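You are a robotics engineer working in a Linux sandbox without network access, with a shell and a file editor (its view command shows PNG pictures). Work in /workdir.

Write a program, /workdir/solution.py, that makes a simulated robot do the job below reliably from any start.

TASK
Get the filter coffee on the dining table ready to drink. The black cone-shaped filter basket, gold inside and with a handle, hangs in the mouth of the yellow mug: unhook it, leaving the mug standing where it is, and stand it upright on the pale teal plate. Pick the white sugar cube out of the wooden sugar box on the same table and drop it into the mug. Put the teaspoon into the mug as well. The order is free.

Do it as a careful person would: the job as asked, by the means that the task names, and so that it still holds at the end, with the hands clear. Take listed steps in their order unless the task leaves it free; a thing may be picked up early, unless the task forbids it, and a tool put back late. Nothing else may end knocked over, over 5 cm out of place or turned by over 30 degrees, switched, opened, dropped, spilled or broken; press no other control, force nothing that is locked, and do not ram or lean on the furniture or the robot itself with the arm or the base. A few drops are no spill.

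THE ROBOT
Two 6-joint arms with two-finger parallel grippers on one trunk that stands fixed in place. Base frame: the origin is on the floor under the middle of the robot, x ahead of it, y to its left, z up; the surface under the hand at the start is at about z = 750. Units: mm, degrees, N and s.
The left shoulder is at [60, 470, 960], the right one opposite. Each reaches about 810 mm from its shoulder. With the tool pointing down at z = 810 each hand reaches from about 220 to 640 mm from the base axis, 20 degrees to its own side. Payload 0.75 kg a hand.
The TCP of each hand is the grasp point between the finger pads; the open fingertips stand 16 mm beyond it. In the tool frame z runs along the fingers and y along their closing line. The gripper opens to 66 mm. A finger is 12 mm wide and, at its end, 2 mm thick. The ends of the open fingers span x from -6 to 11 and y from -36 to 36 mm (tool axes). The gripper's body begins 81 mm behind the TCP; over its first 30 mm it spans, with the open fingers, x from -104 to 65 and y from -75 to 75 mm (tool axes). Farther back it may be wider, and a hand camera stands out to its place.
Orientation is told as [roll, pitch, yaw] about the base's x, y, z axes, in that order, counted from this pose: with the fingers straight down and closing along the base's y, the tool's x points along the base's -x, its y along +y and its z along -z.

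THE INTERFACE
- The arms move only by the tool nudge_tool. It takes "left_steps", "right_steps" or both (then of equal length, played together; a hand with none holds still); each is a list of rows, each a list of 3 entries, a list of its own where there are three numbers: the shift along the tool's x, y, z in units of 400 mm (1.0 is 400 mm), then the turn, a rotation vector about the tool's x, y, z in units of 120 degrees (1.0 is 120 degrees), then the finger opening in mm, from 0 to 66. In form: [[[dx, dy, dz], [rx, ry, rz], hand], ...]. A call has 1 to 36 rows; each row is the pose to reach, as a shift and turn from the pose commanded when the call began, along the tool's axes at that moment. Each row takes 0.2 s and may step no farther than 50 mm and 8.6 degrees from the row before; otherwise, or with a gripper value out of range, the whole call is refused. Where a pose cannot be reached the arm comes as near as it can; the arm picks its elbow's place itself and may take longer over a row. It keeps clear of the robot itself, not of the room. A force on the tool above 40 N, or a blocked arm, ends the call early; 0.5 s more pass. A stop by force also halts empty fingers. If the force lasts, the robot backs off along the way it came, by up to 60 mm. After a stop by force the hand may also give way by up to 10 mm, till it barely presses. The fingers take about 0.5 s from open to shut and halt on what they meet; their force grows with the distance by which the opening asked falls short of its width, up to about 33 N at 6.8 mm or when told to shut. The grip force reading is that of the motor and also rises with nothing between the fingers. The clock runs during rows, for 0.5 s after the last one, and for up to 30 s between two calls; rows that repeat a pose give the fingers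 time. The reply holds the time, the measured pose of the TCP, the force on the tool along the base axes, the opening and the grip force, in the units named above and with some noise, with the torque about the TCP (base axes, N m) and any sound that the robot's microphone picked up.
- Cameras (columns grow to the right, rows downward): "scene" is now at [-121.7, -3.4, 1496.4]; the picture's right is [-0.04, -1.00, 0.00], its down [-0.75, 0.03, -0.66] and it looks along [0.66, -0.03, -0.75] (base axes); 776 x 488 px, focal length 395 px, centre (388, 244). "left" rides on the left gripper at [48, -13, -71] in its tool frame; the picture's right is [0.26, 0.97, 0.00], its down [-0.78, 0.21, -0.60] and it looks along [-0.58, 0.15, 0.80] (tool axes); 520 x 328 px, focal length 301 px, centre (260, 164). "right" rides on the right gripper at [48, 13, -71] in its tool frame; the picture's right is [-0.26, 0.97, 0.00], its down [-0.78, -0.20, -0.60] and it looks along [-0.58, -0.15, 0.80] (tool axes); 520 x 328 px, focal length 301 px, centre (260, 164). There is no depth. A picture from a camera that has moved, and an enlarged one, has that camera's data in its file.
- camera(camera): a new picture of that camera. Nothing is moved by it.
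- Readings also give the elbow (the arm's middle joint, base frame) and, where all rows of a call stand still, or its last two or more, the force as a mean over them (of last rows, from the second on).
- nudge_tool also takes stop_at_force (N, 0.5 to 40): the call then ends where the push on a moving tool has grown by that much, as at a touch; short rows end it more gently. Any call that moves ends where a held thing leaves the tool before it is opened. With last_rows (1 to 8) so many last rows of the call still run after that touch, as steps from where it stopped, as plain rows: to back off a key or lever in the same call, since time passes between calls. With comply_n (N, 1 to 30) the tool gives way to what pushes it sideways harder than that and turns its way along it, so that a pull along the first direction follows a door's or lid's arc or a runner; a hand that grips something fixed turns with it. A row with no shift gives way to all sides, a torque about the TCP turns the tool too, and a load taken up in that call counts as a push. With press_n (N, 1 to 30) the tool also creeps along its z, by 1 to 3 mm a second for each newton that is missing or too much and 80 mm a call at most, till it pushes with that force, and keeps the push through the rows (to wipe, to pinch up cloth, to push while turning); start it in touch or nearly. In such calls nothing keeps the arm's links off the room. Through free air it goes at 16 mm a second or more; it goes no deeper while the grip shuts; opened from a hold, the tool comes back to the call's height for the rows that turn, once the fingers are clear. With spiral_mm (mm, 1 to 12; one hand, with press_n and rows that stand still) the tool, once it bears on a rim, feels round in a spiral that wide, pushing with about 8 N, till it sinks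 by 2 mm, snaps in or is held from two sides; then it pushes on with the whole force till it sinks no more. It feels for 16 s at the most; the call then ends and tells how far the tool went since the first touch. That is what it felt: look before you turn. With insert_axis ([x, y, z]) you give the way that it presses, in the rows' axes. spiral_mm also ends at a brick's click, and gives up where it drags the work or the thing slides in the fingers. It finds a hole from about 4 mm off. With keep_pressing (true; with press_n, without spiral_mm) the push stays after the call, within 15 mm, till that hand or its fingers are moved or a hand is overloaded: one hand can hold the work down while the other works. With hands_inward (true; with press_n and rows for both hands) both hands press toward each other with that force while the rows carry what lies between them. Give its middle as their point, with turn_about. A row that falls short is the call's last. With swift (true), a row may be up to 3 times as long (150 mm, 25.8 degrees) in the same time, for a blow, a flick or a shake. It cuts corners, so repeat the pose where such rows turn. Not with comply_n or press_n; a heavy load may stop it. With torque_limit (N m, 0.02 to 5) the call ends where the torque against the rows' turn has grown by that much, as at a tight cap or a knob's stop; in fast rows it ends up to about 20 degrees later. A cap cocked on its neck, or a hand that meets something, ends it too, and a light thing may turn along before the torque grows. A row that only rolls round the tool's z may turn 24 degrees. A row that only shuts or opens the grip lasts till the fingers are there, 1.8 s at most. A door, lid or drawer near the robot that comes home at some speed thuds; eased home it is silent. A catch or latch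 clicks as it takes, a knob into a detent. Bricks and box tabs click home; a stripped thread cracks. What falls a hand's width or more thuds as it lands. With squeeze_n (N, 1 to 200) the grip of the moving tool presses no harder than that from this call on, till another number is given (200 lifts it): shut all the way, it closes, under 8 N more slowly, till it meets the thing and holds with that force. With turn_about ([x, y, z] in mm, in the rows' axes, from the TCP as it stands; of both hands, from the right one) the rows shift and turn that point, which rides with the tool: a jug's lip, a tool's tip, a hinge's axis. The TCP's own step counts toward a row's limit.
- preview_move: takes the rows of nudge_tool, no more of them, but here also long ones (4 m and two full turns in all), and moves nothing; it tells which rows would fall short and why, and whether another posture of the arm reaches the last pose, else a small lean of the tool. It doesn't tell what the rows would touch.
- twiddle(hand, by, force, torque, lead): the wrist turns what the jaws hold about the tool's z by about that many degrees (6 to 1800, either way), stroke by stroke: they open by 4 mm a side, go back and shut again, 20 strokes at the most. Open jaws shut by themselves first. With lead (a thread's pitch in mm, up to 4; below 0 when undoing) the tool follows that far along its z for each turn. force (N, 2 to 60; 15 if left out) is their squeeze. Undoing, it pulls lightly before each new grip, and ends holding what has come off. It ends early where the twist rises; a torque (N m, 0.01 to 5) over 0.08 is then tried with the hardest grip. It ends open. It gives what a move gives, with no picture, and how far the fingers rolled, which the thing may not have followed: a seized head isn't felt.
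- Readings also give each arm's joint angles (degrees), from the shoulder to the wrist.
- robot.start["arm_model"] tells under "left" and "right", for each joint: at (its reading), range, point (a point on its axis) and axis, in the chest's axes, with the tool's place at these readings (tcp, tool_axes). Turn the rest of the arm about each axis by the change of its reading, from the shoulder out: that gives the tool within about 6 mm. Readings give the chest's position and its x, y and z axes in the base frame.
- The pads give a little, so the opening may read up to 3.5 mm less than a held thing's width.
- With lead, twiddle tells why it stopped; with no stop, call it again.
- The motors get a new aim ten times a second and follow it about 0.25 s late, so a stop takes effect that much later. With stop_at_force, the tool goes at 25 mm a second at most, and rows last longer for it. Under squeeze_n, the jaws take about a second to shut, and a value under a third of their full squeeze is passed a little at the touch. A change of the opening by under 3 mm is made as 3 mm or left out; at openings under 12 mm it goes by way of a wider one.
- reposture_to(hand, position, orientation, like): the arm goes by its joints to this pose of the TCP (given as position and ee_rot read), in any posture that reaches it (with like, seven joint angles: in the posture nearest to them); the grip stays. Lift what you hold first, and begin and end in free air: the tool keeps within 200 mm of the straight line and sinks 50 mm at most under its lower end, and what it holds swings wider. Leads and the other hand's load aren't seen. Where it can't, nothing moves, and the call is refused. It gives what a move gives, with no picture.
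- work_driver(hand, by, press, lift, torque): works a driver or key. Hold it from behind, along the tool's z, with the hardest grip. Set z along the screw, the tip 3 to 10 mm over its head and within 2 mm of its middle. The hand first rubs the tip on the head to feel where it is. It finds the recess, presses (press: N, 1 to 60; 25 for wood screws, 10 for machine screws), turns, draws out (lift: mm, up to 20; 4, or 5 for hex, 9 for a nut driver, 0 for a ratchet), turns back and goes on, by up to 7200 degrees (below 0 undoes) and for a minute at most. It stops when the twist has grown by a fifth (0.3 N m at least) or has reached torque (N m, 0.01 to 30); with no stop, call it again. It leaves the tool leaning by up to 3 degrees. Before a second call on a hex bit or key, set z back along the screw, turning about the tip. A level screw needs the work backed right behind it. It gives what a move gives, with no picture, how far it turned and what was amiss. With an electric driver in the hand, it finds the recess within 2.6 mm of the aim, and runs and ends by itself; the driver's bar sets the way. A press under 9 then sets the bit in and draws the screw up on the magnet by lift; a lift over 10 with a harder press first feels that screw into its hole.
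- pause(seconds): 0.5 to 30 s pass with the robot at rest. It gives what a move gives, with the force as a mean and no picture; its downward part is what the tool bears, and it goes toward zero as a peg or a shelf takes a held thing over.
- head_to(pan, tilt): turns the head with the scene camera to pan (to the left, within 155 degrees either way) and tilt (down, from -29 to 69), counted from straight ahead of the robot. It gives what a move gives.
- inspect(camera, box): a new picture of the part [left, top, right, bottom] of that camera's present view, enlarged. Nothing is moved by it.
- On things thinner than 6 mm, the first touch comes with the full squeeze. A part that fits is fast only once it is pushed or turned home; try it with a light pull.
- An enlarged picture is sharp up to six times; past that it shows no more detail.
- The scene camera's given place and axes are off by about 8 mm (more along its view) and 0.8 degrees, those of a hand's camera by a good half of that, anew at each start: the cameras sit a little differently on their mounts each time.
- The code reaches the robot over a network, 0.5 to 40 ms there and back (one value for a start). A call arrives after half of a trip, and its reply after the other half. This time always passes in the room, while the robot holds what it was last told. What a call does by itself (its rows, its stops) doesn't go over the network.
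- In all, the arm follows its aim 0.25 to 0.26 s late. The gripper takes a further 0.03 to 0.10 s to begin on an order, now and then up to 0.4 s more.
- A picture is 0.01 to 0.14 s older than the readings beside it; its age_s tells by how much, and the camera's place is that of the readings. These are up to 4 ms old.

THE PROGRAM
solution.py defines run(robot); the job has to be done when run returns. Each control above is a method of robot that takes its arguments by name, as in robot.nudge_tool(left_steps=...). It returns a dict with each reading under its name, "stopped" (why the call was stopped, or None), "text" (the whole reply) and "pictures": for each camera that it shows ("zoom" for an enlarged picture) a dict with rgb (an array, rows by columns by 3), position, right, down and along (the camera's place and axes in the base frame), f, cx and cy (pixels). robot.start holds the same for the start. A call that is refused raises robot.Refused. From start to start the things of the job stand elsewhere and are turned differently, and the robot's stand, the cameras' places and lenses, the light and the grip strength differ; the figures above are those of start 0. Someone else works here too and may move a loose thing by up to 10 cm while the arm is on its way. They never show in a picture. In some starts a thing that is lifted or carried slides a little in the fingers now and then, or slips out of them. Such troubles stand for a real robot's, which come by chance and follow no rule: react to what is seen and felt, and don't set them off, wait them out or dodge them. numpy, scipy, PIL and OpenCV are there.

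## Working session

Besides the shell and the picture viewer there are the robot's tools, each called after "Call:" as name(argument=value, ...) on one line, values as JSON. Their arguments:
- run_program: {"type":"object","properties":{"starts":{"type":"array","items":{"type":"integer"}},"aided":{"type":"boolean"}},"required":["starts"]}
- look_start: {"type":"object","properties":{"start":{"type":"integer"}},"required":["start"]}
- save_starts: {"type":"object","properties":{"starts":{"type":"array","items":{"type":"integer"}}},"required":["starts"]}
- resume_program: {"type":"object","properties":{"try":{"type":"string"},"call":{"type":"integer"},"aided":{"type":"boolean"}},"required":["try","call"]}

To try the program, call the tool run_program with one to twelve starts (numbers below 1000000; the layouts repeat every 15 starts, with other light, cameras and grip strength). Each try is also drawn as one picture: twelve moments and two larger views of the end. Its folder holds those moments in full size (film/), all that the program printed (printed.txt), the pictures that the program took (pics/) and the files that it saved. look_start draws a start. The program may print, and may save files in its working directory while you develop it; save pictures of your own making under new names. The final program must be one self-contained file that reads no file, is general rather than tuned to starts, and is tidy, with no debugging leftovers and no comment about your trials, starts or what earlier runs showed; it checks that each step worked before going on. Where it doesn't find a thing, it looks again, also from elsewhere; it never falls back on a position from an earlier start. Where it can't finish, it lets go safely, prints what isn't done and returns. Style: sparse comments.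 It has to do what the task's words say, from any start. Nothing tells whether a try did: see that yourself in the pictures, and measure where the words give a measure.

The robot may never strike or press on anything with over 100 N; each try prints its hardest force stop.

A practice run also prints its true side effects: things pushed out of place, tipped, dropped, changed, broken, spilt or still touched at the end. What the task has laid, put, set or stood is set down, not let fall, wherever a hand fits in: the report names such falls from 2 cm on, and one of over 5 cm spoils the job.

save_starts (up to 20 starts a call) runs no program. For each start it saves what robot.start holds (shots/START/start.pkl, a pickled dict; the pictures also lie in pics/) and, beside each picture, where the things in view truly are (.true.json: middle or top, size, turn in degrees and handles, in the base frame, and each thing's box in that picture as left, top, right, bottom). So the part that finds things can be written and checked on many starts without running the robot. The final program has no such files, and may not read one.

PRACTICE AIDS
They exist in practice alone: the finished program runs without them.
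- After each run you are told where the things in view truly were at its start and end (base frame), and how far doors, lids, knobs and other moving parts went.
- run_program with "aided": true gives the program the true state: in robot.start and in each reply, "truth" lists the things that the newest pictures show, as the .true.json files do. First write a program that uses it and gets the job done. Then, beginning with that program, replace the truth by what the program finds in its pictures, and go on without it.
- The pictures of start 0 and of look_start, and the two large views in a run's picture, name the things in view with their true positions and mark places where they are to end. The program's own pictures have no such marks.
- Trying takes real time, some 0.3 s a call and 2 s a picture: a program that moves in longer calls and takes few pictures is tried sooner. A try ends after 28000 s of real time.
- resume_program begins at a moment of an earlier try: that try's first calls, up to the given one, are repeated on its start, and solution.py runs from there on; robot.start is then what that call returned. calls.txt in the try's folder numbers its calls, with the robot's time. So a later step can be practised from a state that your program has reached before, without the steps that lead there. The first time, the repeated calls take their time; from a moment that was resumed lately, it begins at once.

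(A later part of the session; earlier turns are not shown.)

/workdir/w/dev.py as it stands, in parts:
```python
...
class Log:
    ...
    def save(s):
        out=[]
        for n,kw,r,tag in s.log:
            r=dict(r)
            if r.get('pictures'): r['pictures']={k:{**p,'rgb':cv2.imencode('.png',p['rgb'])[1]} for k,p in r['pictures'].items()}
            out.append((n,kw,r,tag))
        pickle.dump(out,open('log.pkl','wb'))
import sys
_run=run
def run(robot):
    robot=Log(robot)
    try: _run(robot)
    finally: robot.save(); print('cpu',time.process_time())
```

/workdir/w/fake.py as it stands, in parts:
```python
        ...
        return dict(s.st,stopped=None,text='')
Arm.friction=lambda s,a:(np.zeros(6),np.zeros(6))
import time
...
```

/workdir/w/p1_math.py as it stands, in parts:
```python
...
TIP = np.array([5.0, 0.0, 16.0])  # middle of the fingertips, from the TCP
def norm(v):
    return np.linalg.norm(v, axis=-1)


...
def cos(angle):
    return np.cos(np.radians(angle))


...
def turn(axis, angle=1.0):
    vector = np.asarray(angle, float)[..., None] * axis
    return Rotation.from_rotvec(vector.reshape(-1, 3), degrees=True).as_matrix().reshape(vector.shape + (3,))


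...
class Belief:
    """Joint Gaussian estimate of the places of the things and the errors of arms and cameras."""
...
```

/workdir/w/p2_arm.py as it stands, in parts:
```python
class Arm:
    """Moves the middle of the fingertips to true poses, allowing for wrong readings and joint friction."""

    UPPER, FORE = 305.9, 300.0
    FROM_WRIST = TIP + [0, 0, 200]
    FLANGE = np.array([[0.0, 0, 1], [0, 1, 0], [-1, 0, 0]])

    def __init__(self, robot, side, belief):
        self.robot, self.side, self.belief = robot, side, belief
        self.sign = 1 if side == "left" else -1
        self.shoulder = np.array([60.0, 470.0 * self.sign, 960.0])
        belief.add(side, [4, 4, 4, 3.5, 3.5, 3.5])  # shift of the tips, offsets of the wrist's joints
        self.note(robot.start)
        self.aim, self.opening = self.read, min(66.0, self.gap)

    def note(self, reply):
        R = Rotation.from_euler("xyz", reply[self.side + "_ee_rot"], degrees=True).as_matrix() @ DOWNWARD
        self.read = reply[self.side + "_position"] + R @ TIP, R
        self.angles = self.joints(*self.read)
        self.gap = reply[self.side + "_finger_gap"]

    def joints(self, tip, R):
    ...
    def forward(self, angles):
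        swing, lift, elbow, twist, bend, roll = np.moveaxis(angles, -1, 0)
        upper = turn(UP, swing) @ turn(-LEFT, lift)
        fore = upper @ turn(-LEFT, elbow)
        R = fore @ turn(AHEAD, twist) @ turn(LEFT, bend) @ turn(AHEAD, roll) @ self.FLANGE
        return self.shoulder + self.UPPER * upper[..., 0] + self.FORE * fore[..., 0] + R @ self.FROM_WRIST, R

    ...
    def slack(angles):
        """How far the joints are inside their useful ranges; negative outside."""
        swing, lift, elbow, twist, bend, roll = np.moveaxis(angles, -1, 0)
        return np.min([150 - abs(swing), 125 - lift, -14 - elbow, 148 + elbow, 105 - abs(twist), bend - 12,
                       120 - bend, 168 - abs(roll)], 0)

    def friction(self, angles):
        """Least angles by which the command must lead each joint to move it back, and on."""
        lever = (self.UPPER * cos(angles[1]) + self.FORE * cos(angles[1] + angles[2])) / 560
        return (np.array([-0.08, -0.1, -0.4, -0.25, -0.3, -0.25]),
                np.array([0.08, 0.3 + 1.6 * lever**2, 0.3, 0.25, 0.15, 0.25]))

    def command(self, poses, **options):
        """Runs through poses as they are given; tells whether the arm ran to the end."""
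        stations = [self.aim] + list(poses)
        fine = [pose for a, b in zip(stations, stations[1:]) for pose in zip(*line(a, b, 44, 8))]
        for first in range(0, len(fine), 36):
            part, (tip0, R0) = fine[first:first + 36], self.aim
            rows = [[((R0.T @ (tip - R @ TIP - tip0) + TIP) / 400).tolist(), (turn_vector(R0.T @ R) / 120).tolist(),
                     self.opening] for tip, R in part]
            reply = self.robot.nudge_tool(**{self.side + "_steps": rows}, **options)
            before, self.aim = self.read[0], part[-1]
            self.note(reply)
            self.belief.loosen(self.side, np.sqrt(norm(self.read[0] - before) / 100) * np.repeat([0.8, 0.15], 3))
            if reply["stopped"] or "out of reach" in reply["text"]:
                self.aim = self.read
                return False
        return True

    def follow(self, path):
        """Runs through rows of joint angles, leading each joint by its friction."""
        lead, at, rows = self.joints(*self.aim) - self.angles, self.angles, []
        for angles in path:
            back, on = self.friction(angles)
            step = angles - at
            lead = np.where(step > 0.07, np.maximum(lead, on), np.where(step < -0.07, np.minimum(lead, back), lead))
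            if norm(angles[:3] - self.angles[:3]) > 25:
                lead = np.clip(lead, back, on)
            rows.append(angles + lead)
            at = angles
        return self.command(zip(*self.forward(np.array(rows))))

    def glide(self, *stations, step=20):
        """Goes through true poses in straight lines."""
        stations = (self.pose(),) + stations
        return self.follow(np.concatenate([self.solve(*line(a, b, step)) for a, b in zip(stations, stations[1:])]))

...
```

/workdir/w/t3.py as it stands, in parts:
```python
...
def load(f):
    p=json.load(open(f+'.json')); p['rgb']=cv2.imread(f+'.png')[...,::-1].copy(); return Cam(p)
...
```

```bash
cd /workdir; ls runs; cat runs/006_start10/printed.txt | cut -c1-170 | head -120
```

```text
002_start0
003_start0
003_start1
003_start6
004_start0
004_start1
004_start6
005_start1
006_start0
006_start10
  #1 t2.8 l 11 [ 330.   399.5 1076.2] [-0.8, 0.3, -0.2] F [10.7, -3.7, 7.4] gap 65.9 follow travel park
  #2 t5.3 r 10 [ 330.1 -399.3 1078.6] [0.6, 0.5, 0.1] F [13.3, 4.4, 4.5] gap 65.9 follow travel park
  #4 camera scene None
  #5 inspect scene table
  #6 inspect scene find filter basket
  #7 inspect scene find yellow mug
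  #8 inspect scene find teal plate
  #9 inspect scene find wooden sugar box
  #10 inspect scene find sugar cube
  #11 inspect scene find teaspoon
  #12 t9.4 l 12 [ 406.7  123.2 1004.8] [-0.2, -0.8, -44.9] F [-13.4, 13.8, -6.1] gap 65.9 follow travel overlook
  #13 camera left look filter basket
  #14 t11.9 l 10 [ 330.1  400.8 1079.4] [-0.4, 0.5, 0.0] F [11.3, -3.9, 4.9] gap 65.9 follow travel park
  #15 t14.9 r 12 [ 430.3 -147.9 1003.7] [0.1, -0.6, 41.2] F [-15.6, -15.0, -6.8] gap 65.9 follow travel overlook
  #16 camera right look filter basket
  #17 t17.4 r 10 [ 330.7 -400.7 1078. ] [0.4, 0.4, 0.1] F [11.8, 3.9, 5.7] gap 65.9 follow travel park
  #18 inspect scene find teal plate
  #19 inspect scene find filter basket
basket plan right 0.02557791747582395 -35.0 [523.7  10.5 902. ] [ 49.1  34.6 -45.4 -13.3  44.3   1.9]
  #20 t21.7 r 17 [480.5 -18.6 973.2] [-14.4, -34.2, 58.2] F [-12.0, -15.3, -2.7] gap 44.1 follow travel close_in
  #21 camera right look filter basket
  #22 t22.8 r 3 [501.8  -3.8 939. ] [-14.6, -34.1, 58.6] F [-14.2, -16.0, -2.0] gap 44.1 follow glide steer
  #23 camera right look filter basket
  #24 t24.1 r 4 [522.5  12.9 902.5] [-14.3, -34.4, 58.4] F [-16.6, -18.3, -0.4] gap 44.1 follow glide steer
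  #25 t24.9 r 1 [523.8  10.1 900.8] [-14.2, -33.9, 58.0] F [-2.6, -2.8, 3.0] gap 44.1 follow glide steer
  #26 camera right look filter basket
  #27 t26.0 r 2 [524.1   9.3 899.9] [-14.1, -34.0, 57.5] F [2.3, 2.9, 6.3] gap 4.7 grip move_basket place_basket
      * filter basket [575.0, -31.0, 885.0] yaw -1.0 tilt 3 [840.0, 929.0]
  #28 t27.5 r 5 [522.6   7.8 931.6] [-13.6, -33.2, 57.1] F [-0.4, 0.8, -10.6] gap 4.7 follow glide shift
      * filter basket [573.0, -32.0, 916.0] yaw -1.0 tilt 3 [872.0, 960.0]
  #29 t31.3 r 16 [362.8 166.4 849. ] [-14.2, -34.2, 98.3] F [2.0, 4.7, 3.8] gap 4.7 follow glide carry_basket
      * filter basket [428.0, 167.0, 834.0] yaw 40.0 tilt 3 [788.0, 879.0]
  #30 inspect scene find teal plate
  #31 t32.4 r 3 [362.8 164.1 821.8] [-14.6, -34.0, 98.4] F [2.6, 5.6, 4.1] gap 4.7 follow glide steer
      * filter basket [429.0, 164.0, 807.0] yaw 40.0 tilt 4 [761.0, 853.0]
  #32 t33.2 r 1 [363.  164.8 825.4] [-14.3, -33.9, 98.1] F [-13.6, -27.0, 0.7] gap 4.7 follow glide steer
      * filter basket [429.0, 165.0, 811.0] yaw 40.0 tilt 3 [765.0, 856.0]
  #33 t33.9 r 1 [364.  164.8 823.6] [-14.4, -34.2, 97.9] F [2.2, 6.5, 3.5] gap 4.7 follow glide touch_down
      * filter basket [430.0, 165.0, 809.0] yaw 39.0 tilt 3 [763.0, 855.0]
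  #34 t34.6 r 1 [364.3 164.3 821.7] [-14.3, -34.2, 98.4] F [-3.1, -5.2, 4.1] gap 4.7 follow glide touch_down
      * filter basket [430.0, 165.0, 807.0] yaw 40.0 tilt 3 [761.0, 853.0]
  #35 t35.5 r 1 [364.7 163.2 816. ] [-14.6, -33.7, 98.0] F [-13.0, -26.7, 1.1] gap 4.7 follow glide touch_down
      * filter basket [431.0, 163.0, 802.0] yaw 39.0 tilt 4 [755.0, 848.0]
  #36 t36.2 r 1 [363.2 165.8 815.4] [-14.5, -34.4, 98.3] F [3.2, 7.3, 2.7] gap 4.7 follow glide touch_down
      * filter basket [429.0, 166.0, 801.0] yaw 40.0 tilt 4 [755.0, 847.0]
  #37 t37.0 r 1 [364.4 164.9 814.1] [-14.9, -34.1, 98.6] F [-14.2, -26.4, 3.6] gap 4.7 follow glide touch_down
      * filter basket [431.0, 165.0, 800.0] yaw 40.0 tilt 4 [753.0, 846.0]
  #38 t37.7 r 1 [364.7 165.  814.2] [-14.6, -34.3, 98.3] F [-13.9, -26.3, 3.8] gap 4.7 follow glide touch_down
  #39 t38.6 r 1 [364.9 165.9 814.1] [-14.9, -34.3, 98.6] F [-12.6, -21.9, 6.1] gap 4.7 follow glide touch_down
  #40 t39.7 r 2 [365.  165.6 810.7] [-15.0, -34.0, 98.6] F [2.3, 5.4, 4.9] gap 43.7 grip move_basket place_basket
      * filter basket [433.0, 166.0, 796.0] yaw 39.0 tilt 0 [756.0, 836.0]
  #41 t41.4 r 6 [352.6 130.1 853. ] [-14.8, -33.4, 98.7] F [12.8, 24.9, -3.6] gap 43.7 follow glide shift
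  #42 t46.2 r 21 [ 331.1 -400.4 1077.5] [0.7, 0.5, 0.0] F [12.5, 3.9, 5.9] gap 65.9 follow travel park
  #43 inspect scene find teal plate
  #44 inspect scene find filter basket
  #45 inspect scene find wooden sugar box
  #46 inspect scene find yellow mug
  #47 inspect scene find sugar cube
cube plan left 0.4253371158348649 0.0 28.0 0.0 [-34.3  14.3 -30.2  19.6  52.1 -43.5]
cube plan right 16.45737993312464 90.0 12.0 0.0 [ 44.5   0.9  -0.    8.6  82.5 -46. ]
  #48 t50.3 l 17 [592.2 138.5 851.1] [-0.7, -27.8, 0.5] F [-16.1, 12.3, 2.1] gap 32.0 follow travel close_in
  #49 camera left look sugar cube
  #50 t51.6 l 4 [614.5 139.  808.6] [0.2, -27.9, -0.7] F [-17.5, 11.6, 2.6] gap 32.0 follow glide steer
  #51 camera left look sugar cube
  #52 t52.8 l 3 [629.3 136.  781.2] [-0.9, -28.1, 0.0] F [-20.9, 15.2, 2.9] gap 32.0 follow glide steer
  #53 t53.5 l 1 [630.3 139.1 779.4] [-0.4, -27.9, 0.3] F [-21.1, 14.9, 2.3] gap 32.0 follow glide steer
  #54 camera left look sugar cube
  #55 t54.4 l 2 [640.1 139.  761.5] [0.2, -28.1, -0.3] F [-24.5, 17.0, 4.2] gap 32.0 follow glide steer
  #56 t55.1 l 1 [640.9 138.9 761.3] [-0.8, -27.7, 0.6] F [-11.6, 7.5, 5.6] gap 32.0 follow glide steer
  #57 t55.9 l 1 [641.  138.8 761.4] [-0.3, -28.2, 0.3] F [26.7, -17.9, -3.9] gap 32.0 follow glide steer
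  #58 t56.7 l 1 [640.  138.7 761.4] [0.2, -28.2, -0.9] F [6.2, -2.4, -3.6] gap 32.0 follow glide steer
  #59 camera left look sugar cube
  #60 t57.4 l 1 [641.  138.2 762.2] [-0.2, -28.2, 0.1] F [-23.3, 16.4, 4.5] gap 32.0 follow glide steer
  #61 t58.1 l 1 [641.8 139.6 761.5] [-0.2, -28.3, 0.2] F [25.7, -17.7, -4.3] gap 32.0 follow glide steer
  #62 t58.9 l 1 [641.  140.3 761.4] [0.2, -28.1, -0.5] F [3.3, -1.7, -5.0] gap 32.0 follow glide steer
  #63 t59.7 l 1 [640.9 140.4 761.3] [0.3, -28.1, -0.6] F [24.5, -16.2, -3.6] gap 32.0 follow glide steer
  #64 t61.0 l 2 [640.6 140.  761.5] [0.1, -28.1, -0.1] F [7.7, -4.2, 0.2] gap 14.8 grip move_cube place_cube
      * sugar cube [638.0, 148.0, 762.0] yaw -1.0 tilt 1 [756.0, 768.0]
  #65 t62.7 l 6 [604.7 142.5 816.9] [0.7, -27.3, -0.4] F [20.8, -15.6, -5.5] gap 14.8 follow glide shift
      * sugar cube [601.0, 150.0, 817.0] yaw 1.0 tilt 1 [811.0, 824.0]
  #66 t64.1 l 4 [604.1 139.4 862.6] [0.1, -26.9, -0.3] F [4.0, -2.2, -6.8] gap 14.8 follow glide shift
      * sugar cube [600.0, 146.0, 863.0] yaw 1.0 tilt 2 [857.0, 869.0]
mug plan left 0.02443397183025881 [561. -30. 847.] [-44.9  23.6 -36.5  -0.   37.1  -0. ]
  #67 t66.9 l 11 [559.7 -29.8 889.4] [-0.4, -39.9, -44.6] F [-18.9, 18.0, 0.2] gap 14.8 follow travel over_mug
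      * sugar cube [560.0, -18.0, 889.0] yaw -43.0 tilt 14 [881.0, 897.0]
  #68 inspect scene find yellow mug
  #69 t68.4 l 5 [560.5 -32.  845.9] [-0.4, -39.9, -45.1] F [3.0, -3.9, 5.6] gap 14.8 follow glide steer
      * sugar cube [562.0, -20.0, 845.0] yaw -44.0 tilt 14 [837.0, 853.0]
  #70 t69.5 l 2 [560.1 -31.1 843.2] [0.1, -39.9, -45.4] F [4.7, -4.4, 3.8] gap 29.6 grip move_cube place_cube
      * sugar cube [577.0, -12.0, 764.0] yaw -24.0 tilt 90 [756.0, 772.0]
  #71 t71.0 l 4 [559.1 -30.8 885.7] [-0.2, -39.4, -45.3] F [-0.6, 0.0, -7.7] gap 29.6 follow glide shift
  #72 t75.1 l 18 [ 330.6  402.4 1077.4] [-0.6, 0.3, 0.1] F [12.1, -2.9, 4.5] gap 65.9 follow travel park
  #73 inspect scene find yellow mug
  #74 inspect scene find teaspoon
spoon plan right 0.021100467925132607 0.038871206401106126 180 -28 [ 18.7  38.4 -82.8  40.2  43.5  79.5]
spoon plan right 0.008718417467056387 0.06741008083837988 180 -16 [ 23.5  38.6 -78.6  20.8  45.4  99.5]
spoon plan right 0.004685544115872382 0.1933453508199062 180 0 [ 29.8  35.6 -70.2  -0.   55.4 119.8]
spoon plan right 0.02721030108978551 0.1772103010897855 0 36 [  16.6   37.7  -84.1   52.3   45.4 -112. ]
spoon plan right 0.00876571273465474 0.218381607969687 0 20 [ 23.   38.7 -79.1  26.6  44.7 -85.3]
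  #75 t79.4 r 18 [ 488.3 -257.3  835.1] [0.0, 28.8, -89.6] F [-12.7, -3.4, 3.7] gap 35.9 follow travel close_in
  #76 camera right look teaspoon
  #77 t80.8 r 4 [ 491.  -237.9  792.7] [-0.2, 28.9, -90.3] F [-12.8, -4.2, 4.8] gap 35.9 follow glide steer
  #78 camera right look teaspoon
  #79 t81.7 r 2 [ 491.5 -223.1  770.5] [0.8, 28.8, -89.9] F [-10.8, -4.3, 4.7] gap 35.9 follow glide steer
  #80 t82.4 r 1 [ 488.8 -225.3  766.5] [-0.3, 27.9, -89.7] F [-15.1, -3.3, 4.0] gap 35.9 follow glide steer
  #81 camera right look teaspoon
  #82 t83.4 r 1 [ 490.6 -218.9  762.8] [0.3, 28.8, -89.8] F [-9.1, -4.0, 5.4] gap 35.9 follow glide steer
  #83 t84.1 r 1 [ 490.  -221.1  760.1] [0.2, 28.1, -89.6] F [-7.4, -3.5, 4.2] gap 35.9 follow glide steer
  #84 t84.8 r 1 [ 488.3 -217.7  758.8] [-0.2, 28.0, -89.9] F [-13.1, -5.9, 5.8] gap 35.9 follow glide touch_down
  #85 t85.5 r 1 [ 489.6 -215.6  756.6] [-0.3, 28.5, -90.3] F [-12.8, -4.5, 6.3] gap 35.9 follow glide touch_down
  #86 t86.2 r 1 [ 491.1 -216.4  755.5] [0.5, 28.4, -89.7] F [3.0, 2.3, 4.9] gap 35.9 follow glide touch_down
  #87 t87.0 r 1 [ 488.3 -218.8  752.8] [-0.2, 28.1, -89.9] F [-1.7, 0.1, 3.7] gap 35.9 follow glide touch_down
  #88 t87.7 r 1 [ 488.9 -218.9  752.5] [-0.3, 28.0, -89.9] F [-20.0, -7.0, 11.8] gap 34.7 follow glide touch_down
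  #89 t88.4 r 1 [ 491.3 -217.8  752.5] [-0.2, 28.6, -90.6] F [-13.4, -6.9, 12.9] gap 34.7 follow glide touch_down
  #90 t89.5 r 2 [ 495.  -217.7  752.4] [0.5, 28.7, -90.6] F [-12.4, -5.7, 10.5] gap 11.3 grip move_spoon place_spoon
      * teaspoon [499.0, -179.0, 754.0] yaw 87.0 tilt 1 [750.0, 758.0]
  #91 t91.2 r 6 [ 491.8 -218.   816.8] [-0.5, 28.5, -90.9] F [-0.4, -1.3, -9.7] gap 11.3 follow glide shift
      * teaspoon [496.0, -178.0, 819.0] yaw 88.0 tilt 2 [814.0, 823.0]
  #92 t92.6 r 4 [ 490.6 -218.3  860.8] [-0.5, 28.5, -90.8] F [-0.6, -1.1, -9.3] gap 11.3 follow glide shift
      * teaspoon [494.0, -177.0, 863.0] yaw 88.0 tilt 2 [858.0, 867.0]
```

View /workdir/runs/006_start10/film.png

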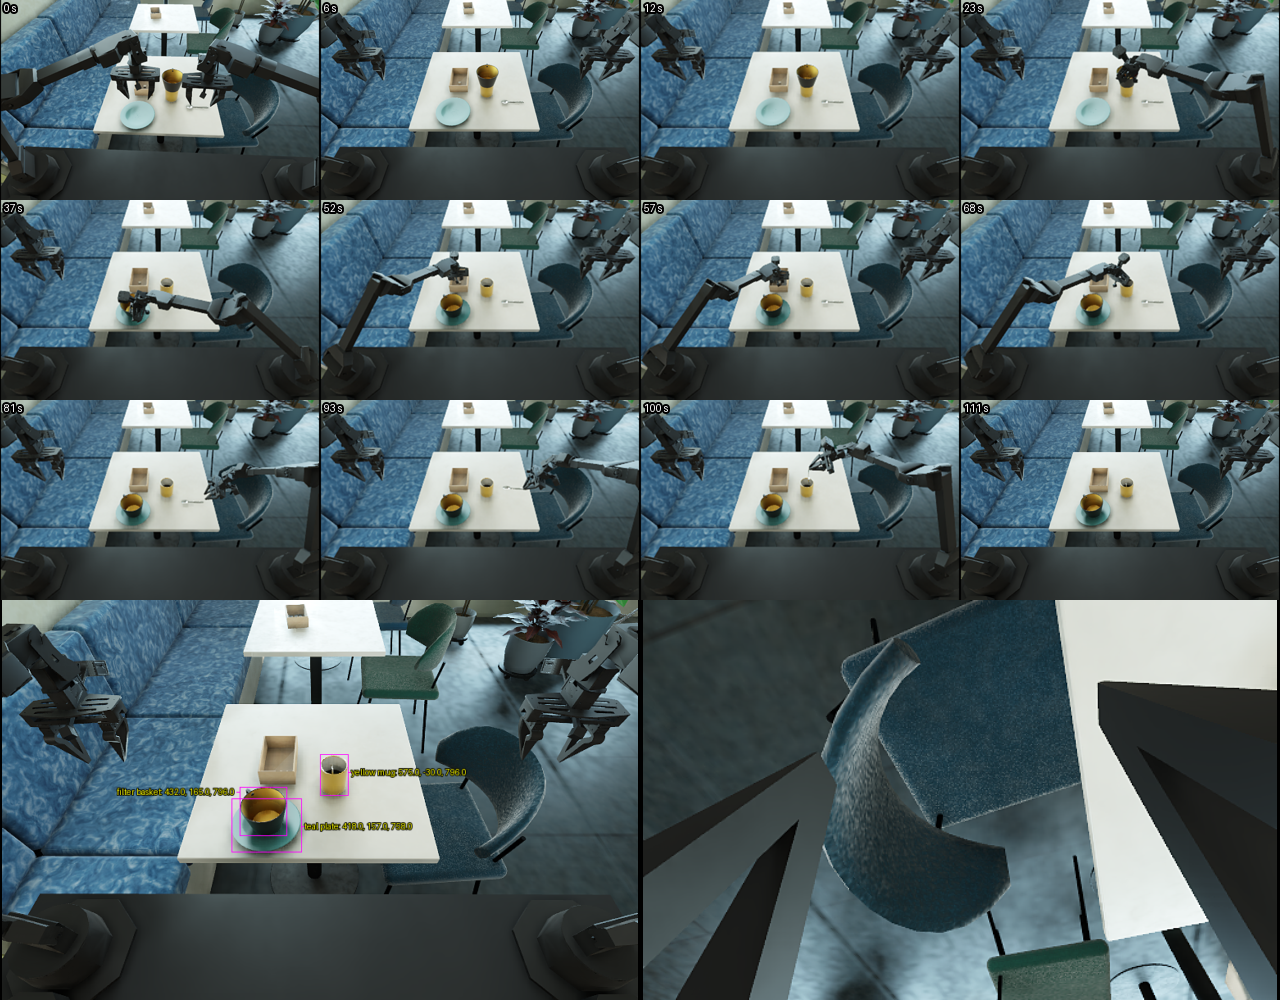

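```bash
cd /workdir; cat > w/lag.py <<'E'
import pickle,sys,json,glob
exec(open('w/p1_math.py').read()); exec(open('w/p2_arm.py').read())
np.set_printoptions(precision=2,suppress=True,linewidth=220,formatter={'float':lambda x:'%6.2f'%x})
def rows(d):
  log=pickle.load(open(d+'/log.pkl','rb'))
  class Rb: start=log[0][2]
  for side in('left','right'):
    a=Arm(Rb,side,Belief()); aR=a.read[1]; ap=a.read[0]-aR@TIP; q0=m0=a.angles
    for i,e in enumerate(log):
        n,kw,r=e[:3]
        if n!='nudge_tool' or side+'_steps' not in kw: continue
        row=kw[side+'_steps'][-1]; ap=ap+aR@np.array(row[0])*400; aR=aR@turn(np.array(row[1])*120)
        a.note(r); q=a.joints(ap+aR@TIP,aR); m=a.angles
        yield side,i,len(kw[side+'_steps']),q-q0,m-m0,q-m,m,np.array(r[side+'_ft_force']),r; q0=q; m0=m
        if r['stopped'] or 'out of reach' in r['text']: aR=a.read[1]; ap=a.read[0]-aR@TIP
if __name__=='__main__':
  for side,i,n,dq,dm,e,m,F,r in rows(sys.argv[1]):
    if int(sys.argv[2])<=i<=int(sys.argv[3]): print(side[0],'%3d %2d'%(i,n),'dcmd',dq,'dmeas',dm,'err',e,'el %.0f F %.0f'%(m[2],norm(F)))
E
python w/lag.py runs/006_start10 29 64;python w/lag.py runs/006_start10 77 91
```

```text
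l  48 17 dcmd [-23.00 -61.20  39.32  20.79 -43.32 -32.35] dmeas [-23.36 -59.86  38.59  20.62 -43.00 -32.76] err [ -0.10  -0.39   0.23   0.93  -0.43  -0.34] el -48 F 20
l  50  4 dcmd [  1.46  -7.57   6.15   0.46  -1.63   1.47] dmeas [  1.27  -7.78   6.53   0.19  -1.42   1.73] err [  0.09  -0.19  -0.15   1.20  -0.64  -0.59] el -42 F 21
l  52  3 dcmd [  0.91  -5.93   6.37  -1.63  -0.28   1.14] dmeas [  0.83  -5.71   5.81  -0.91  -0.86   0.71] err [  0.17  -0.41   0.42   0.48  -0.06  -0.16] el -36 F 26
l  53  1 dcmd [  0.08  -0.22   0.12   0.73   0.79  -0.50] dmeas [  0.15  -0.42   0.56   0.31   0.67  -0.30] err [  0.11  -0.20  -0.02   0.89   0.06  -0.36] el -35 F 26
l  55  2 dcmd [  0.52  -4.49   5.48  -0.08   0.67   1.56] dmeas [  0.41  -4.53   5.52   0.03   0.88   1.14] err [  0.22  -0.16  -0.06   0.79  -0.15   0.06] el -30 F 30
l  56  1 dcmd [  0.11   0.04  -0.70  -1.14  -0.45  -0.50] dmeas [  0.29  -0.16   0.41  -1.06   0.04   0.17] err [  0.04   0.04  -1.17   0.71  -0.64  -0.61] el -29 F 15
l  57  1 dcmd [ -0.30   2.21  -0.77   0.96  -0.34  -0.36] dmeas [ -0.21   0.12  -0.38   0.92  -0.30  -0.55] err [ -0.05   2.13  -1.55   0.74  -0.67  -0.42] el -30 F 32
l  58  1 dcmd [  0.03   0.08  -0.39   0.04  -0.04   0.86] dmeas [ -0.05   0.30  -0.61   0.04  -0.32   0.90] err [  0.03   1.91  -1.32   0.74  -0.39  -0.47] el -30 F 8
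l  60  1 dcmd [  0.13  -2.23   1.85  -0.00   0.82  -0.72] dmeas [  0.00  -0.35   0.87  -0.07   0.54  -0.70] err [  0.16   0.03  -0.34   0.80  -0.10  -0.48] el -30 F 29
l  61  1 dcmd [  0.08   2.15  -0.70   0.06  -0.45  -0.02] dmeas [  0.12  -0.00  -0.17   0.12  -0.24  -0.10] err [  0.12   2.18  -0.87   0.75  -0.32  -0.40] el -30 F 32
l  62  1 dcmd [ -0.04   0.13  -0.47  -0.06  -0.02   0.73] dmeas [  0.03   0.14  -0.24  -0.10   0.09   0.68] err [  0.05   2.17  -1.10   0.78  -0.42  -0.34] el -30 F 6
l  63  1 dcmd [ -0.20  -0.01  -0.23   0.04  -0.11  -0.59] dmeas [ -0.02  -0.02   0.01   0.06   0.04   0.03] err [ -0.13   2.17  -1.35   0.76  -0.57  -0.97] el -30 F 30
l  64  2 dcmd [  0.00   0.00   0.00   0.00   0.00   0.00] dmeas [ -0.05   0.02  -0.01   0.05   0.06  -0.51] err [ -0.08   2.15  -1.34   0.72  -0.62  -0.46] el -30 F 9
r  29 16 dcmd [ 13.84 -16.22   8.23  21.23  -6.86 -36.19] dmeas [ 13.78 -14.26  10.73  21.25  -5.31 -36.31] err [  0.01   0.19  -1.56  -0.02  -1.31  -0.22] el -30 F 6
r  31  3 dcmd [ -0.07  -1.36  -2.38   0.18  -3.55  -0.62] dmeas [  0.04  -1.07  -3.17   0.17  -4.25  -0.71] err [ -0.09  -0.10  -0.78  -0.01  -0.60  -0.13] el -33 F 7
r  32  1 dcmd [ -0.10  -0.00   1.86   0.01   1.46   0.50] dmeas [  0.01  -0.15   1.11  -0.17   1.15   0.45] err [ -0.20   0.05  -0.02   0.17  -0.29  -0.08] el -32 F 30
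r  33  1 dcmd [ -0.11  -0.22  -0.84   0.33  -0.81  -0.59] dmeas [ -0.07  -0.00  -0.49   0.11  -0.80   0.04] err [ -0.24  -0.17  -0.37   0.38  -0.31  -0.71] el -33 F 8
r  34  1 dcmd [ -0.04  -0.22  -0.05   0.18  -0.23  -0.52] dmeas [ -0.19  -0.17  -0.01   0.76  -0.01  -1.14] err [ -0.09  -0.22  -0.41  -0.19  -0.53  -0.09] el -33 F 7
r  35  1 dcmd [  0.32  -0.19  -0.12  -0.59  -0.44   0.90] dmeas [  0.19  -0.32  -0.33  -1.19  -0.52   1.18] err [  0.04  -0.09  -0.20   0.41  -0.45  -0.37] el -33 F 30
r  36  1 dcmd [ -0.04  -0.33   0.00   0.79  -0.57  -0.79] dmeas [  0.02  -0.18  -0.02   1.03  -0.64  -0.85] err [ -0.03  -0.24  -0.18   0.18  -0.38  -0.31] el -33 F 8
r  37  1 dcmd [ -0.07  -0.20  -0.00  -0.65  -0.00   0.04] dmeas [ -0.03  -0.07  -0.06  -0.45  -0.08  -0.01] err [ -0.07  -0.37  -0.12  -0.02  -0.30  -0.27] el -33 F 30
r  38  1 dcmd [ -0.04  -0.23   0.02   0.53  -0.07   0.00] dmeas [ -0.09  -0.06   0.11   0.36   0.04  -0.05] err [ -0.02  -0.54  -0.22   0.16  -0.41  -0.21] el -33 F 30
r  39  1 dcmd [  0.05  -0.16  -0.27  -0.50  -0.10   0.06] dmeas [  0.06  -0.19   0.32  -0.18  -0.02  -0.04] err [ -0.03  -0.51  -0.81  -0.16  -0.49  -0.12] el -33 F 26
r  40  2 dcmd [  0.00   0.00   0.00   0.00   0.00   0.00] dmeas [  0.06  -0.34   0.11  -0.40  -0.07   0.24] err [ -0.08  -0.17  -0.92   0.23  -0.42  -0.37] el -33 F 8
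r  41  6 dcmd [ -0.68  15.56 -16.65   1.36  -3.08  -1.96] dmeas [ -0.53  13.08 -16.91   1.10  -3.09  -1.94] err [ -0.23   2.31  -0.66   0.49  -0.42  -0.38] el -50 F 28
r  42 21 dcmd [-47.72  59.26 -37.02 -11.43  59.35  53.50] dmeas [-48.61  60.51 -37.42  -9.89  58.61  52.21] err [  0.66   1.06  -0.25  -1.05   0.33   0.91] el -87 F 14
r  77  4 dcmd [  2.63  -5.73   0.63   2.60  -5.58  -2.04] dmeas [  2.31  -5.93   0.85   2.88  -5.27  -1.56] err [  0.27  -0.24   0.20  -0.90  -1.02   0.42] el -84 F 14
r  79  2 dcmd [  1.74  -3.29   0.80   1.68  -3.05  -0.95] dmeas [  1.94  -3.03   0.45   1.85  -3.73  -1.12] err [  0.07  -0.50   0.55  -1.08  -0.34   0.59] el -84 F 13
r  80  1 dcmd [ -0.35  -0.26   0.25  -1.33   1.17   0.84] dmeas [  0.02  -0.56   0.55  -1.54   1.00   0.93] err [ -0.30  -0.20   0.26  -0.86  -0.16   0.51] el -83 F 16
r  82  1 dcmd [  0.67  -0.91   0.16   1.89  -1.30  -1.15] dmeas [  0.43  -0.77   0.18   1.85  -1.13  -1.11] err [ -0.07  -0.34   0.23  -0.81  -0.33   0.46] el -83 F 11
r  83  1 dcmd [ -0.16  -0.14  -0.07  -1.06  -0.03   0.71] dmeas [  0.01  -0.19   0.04  -0.94  -0.06   0.44] err [ -0.24  -0.29   0.12  -0.94  -0.31   0.73] el -83 F 9
r  84  1 dcmd [  0.67  -0.43   0.47  -0.01  -0.27   0.60] dmeas [  0.47  -0.22   0.16  -0.11  -0.03   0.73] err [ -0.05  -0.50   0.43  -0.84  -0.55   0.60] el -83 F 15
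r  85  1 dcmd [ -0.16  -0.38   0.15   1.29  -0.37  -1.13] dmeas [  0.02  -0.54   0.31   0.89  -0.19  -0.37] err [ -0.23  -0.34   0.27  -0.43  -0.73  -0.15] el -83 F 15
r  86  1 dcmd [ -0.15  -0.13  -0.81  -0.51  -0.38  -0.25] dmeas [ -0.04  -0.05  -0.14   0.12  -0.65  -0.74] err [ -0.33  -0.42  -0.40  -1.06  -0.47   0.34] el -83 F 6
r  87  1 dcmd [ -0.10  -0.23   0.01  -0.54   0.78   0.46] dmeas [ -0.14  -0.15  -0.23  -0.35   0.31   0.12] err [ -0.29  -0.49  -0.15  -1.25   0.00   0.68] el -83 F 4
r  88  1 dcmd [  0.04  -0.43   0.73   0.03  -0.69   0.04] dmeas [ -0.01  -0.15   0.28  -0.26   0.18   0.23] err [ -0.24  -0.77   0.30  -0.97  -0.87   0.49] el -83 F 24
r  89  1 dcmd [  0.05  -0.32   0.01   1.53  -0.60  -0.96] dmeas [ -0.13  -0.20   0.12   1.00  -0.31  -0.26] err [ -0.06  -0.90   0.19  -0.44  -1.17  -0.22] el -83 F 20
r  90  2 dcmd [ -0.00  -0.00  -0.00   0.00  -0.00  -0.00] dmeas [ -0.08  -0.17   0.27   0.26  -0.56  -0.21] err [  0.02  -0.72  -0.07  -0.70  -0.60  -0.01] el -82 F 17
r  91  6 dcmd [ -0.00  10.55   1.01  -5.39   7.88   8.08] dmeas [  0.04   7.87   0.54  -5.37   7.39   7.80] err [ -0.02   1.96   0.39  -0.72  -0.11   0.28] el -82 F 10
```

```bash
cd /workdir; python - <<'E'
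s=open('w/p2_arm.py').read()
a=s.index("    def friction"); b=s.index("    def command")
s=s[:a]+s[b:]
a=s.index("    def follow"); b=s.index("    def glide")
s=s[:a]+'''    def follow(self, path):
        """Runs through rows of joint angles, leading each joint by the play that its friction leaves."""
        lead, rows = self.joints(*self.aim) - self.angles, []
        for before, angles in zip([self.angles, *path], path):
            sense = np.where(abs(angles - before) > 0.07, np.sign(angles - before), self.sense)
            lead = lead + self.PLAY * (sense - self.sense) / 2
            lever = (self.UPPER * cos(angles[1]) + self.FORE * cos(angles[1] + angles[2])) / 560
            lifting = 0.3 + 1.6 * lever**2
            if norm(angles - self.angles) > 30:
                lead = np.r_[0, lifting if sense[1] > 0 else -0.1, np.zeros(4)] + self.PLAY * sense / 2
            elif sense[1] != self.sense[1]:
                lead[1] = lifting if sense[1] > 0 else -0.1
            self.sense = sense
            rows.append(angles + lead)
        return self.command(zip(*self.forward(np.array(rows + rows[-1:]))))

'''+s[b:]
s=s.replace('''    FLANGE =''','''    PLAY = np.array([0.14, 0, 0.4, 0.1, 0.15, 0.1])
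    FLANGE =''')
s=s.replace("self.aim, self.opening = self.read, min(66.0, self.gap)","self.aim, self.opening, self.sense = self.read, min(66.0, self.gap), np.zeros(6)")
s=s.replace("self.aim = self.read\n                return False","self.aim, self.sense = self.read, np.zeros(6)\n                return False")
s=s.replace("-14 - elbow","-20 - elbow")
open('w/p2_arm.py','w').write(s)
s=open('w/dev.py').read()
s=s.replace("import sys\n","""import sys, builtins
_trace=[]
def print(*a):
    t=' '.join(str(x) for x in a); _trace.append(t)
    if t.startswith(('Done','Not done','cpu','!')) or '!!' in t: builtins.print(t[:230])
""").replace("    finally: robot.save(); print('cpu',time.process_time())","    except Exception: print('!'+traceback.format_exc()); raise\n    finally: robot.save(); print('cpu',round(time.process_time())); open('trace.txt','w').write('\\n'.join(_trace))")
open('w/dev.py','w').write(s)
s=open('w/fake.py').read().replace("Arm.friction=lambda s,a:(np.zeros(6),np.zeros(6))","Arm.follow=lambda s,p:s.command(zip(*s.forward(p)))")
open('w/fake.py','w').write(s)
E
cat w/p1_math.py w/p2_arm.py w/p3_things.py w/p4_stub.py w/p5_job.py w/dev.py > solution.py; python w/fake.py 10 11 | grep -v spoon
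```

```text
== 10
basket plan right 0.024173533316591105 -40.0 [532.5  17.2 902. ] [ 51.   33.1 -44.7 -24.4  42.4  19.4]
cube plan left 0.5166756578287104 0.0 28.0 0.0 [-34.3  14.3 -30.2  19.6  52.1 -43.5]
cube plan right 54.61088319517182 90.0 12.0 0.0 [ 44.5   0.9  -0.    8.6  82.5 -46. ]
mug plan left 0.03024003021376479 [561. -30. 847.] [-42.3  25.8 -43.3 -18.3  29.5  25.1]
mug plan right 0.038871206401106126 [566.9 -44.4 866.8] [ 51.8  30.9 -55.7 -65.9  44.5 107. ]
Done.
55 325 0.8
== 11
basket plan left 0.034767630502195244 25.0 [506.2  14.9 902. ] [-42.3  35.1 -42.9 -12.8  57.4  54.9]
cube plan left 0.28782456345376345 0.0 24.0 0.0 [-29.4  19.5 -39.5  15.2  49.8 -37.2]
cube plan right 54.61088319517182 90.0 12.0 0.0 [ 46.9   0.8  -0.    8.2  82.1 -43.6]
mug plan left 0.011302763965451889 [561.  20. 847.] [-41.9  29.7 -46.   -0.   38.6   0. ]
mug plan right 0.04713787442554589 [548.5  29.3 866.8] [ 36.9  27.7 -49.4  61.2  35.1 -94.3]
Done.
55 338 0.8
```

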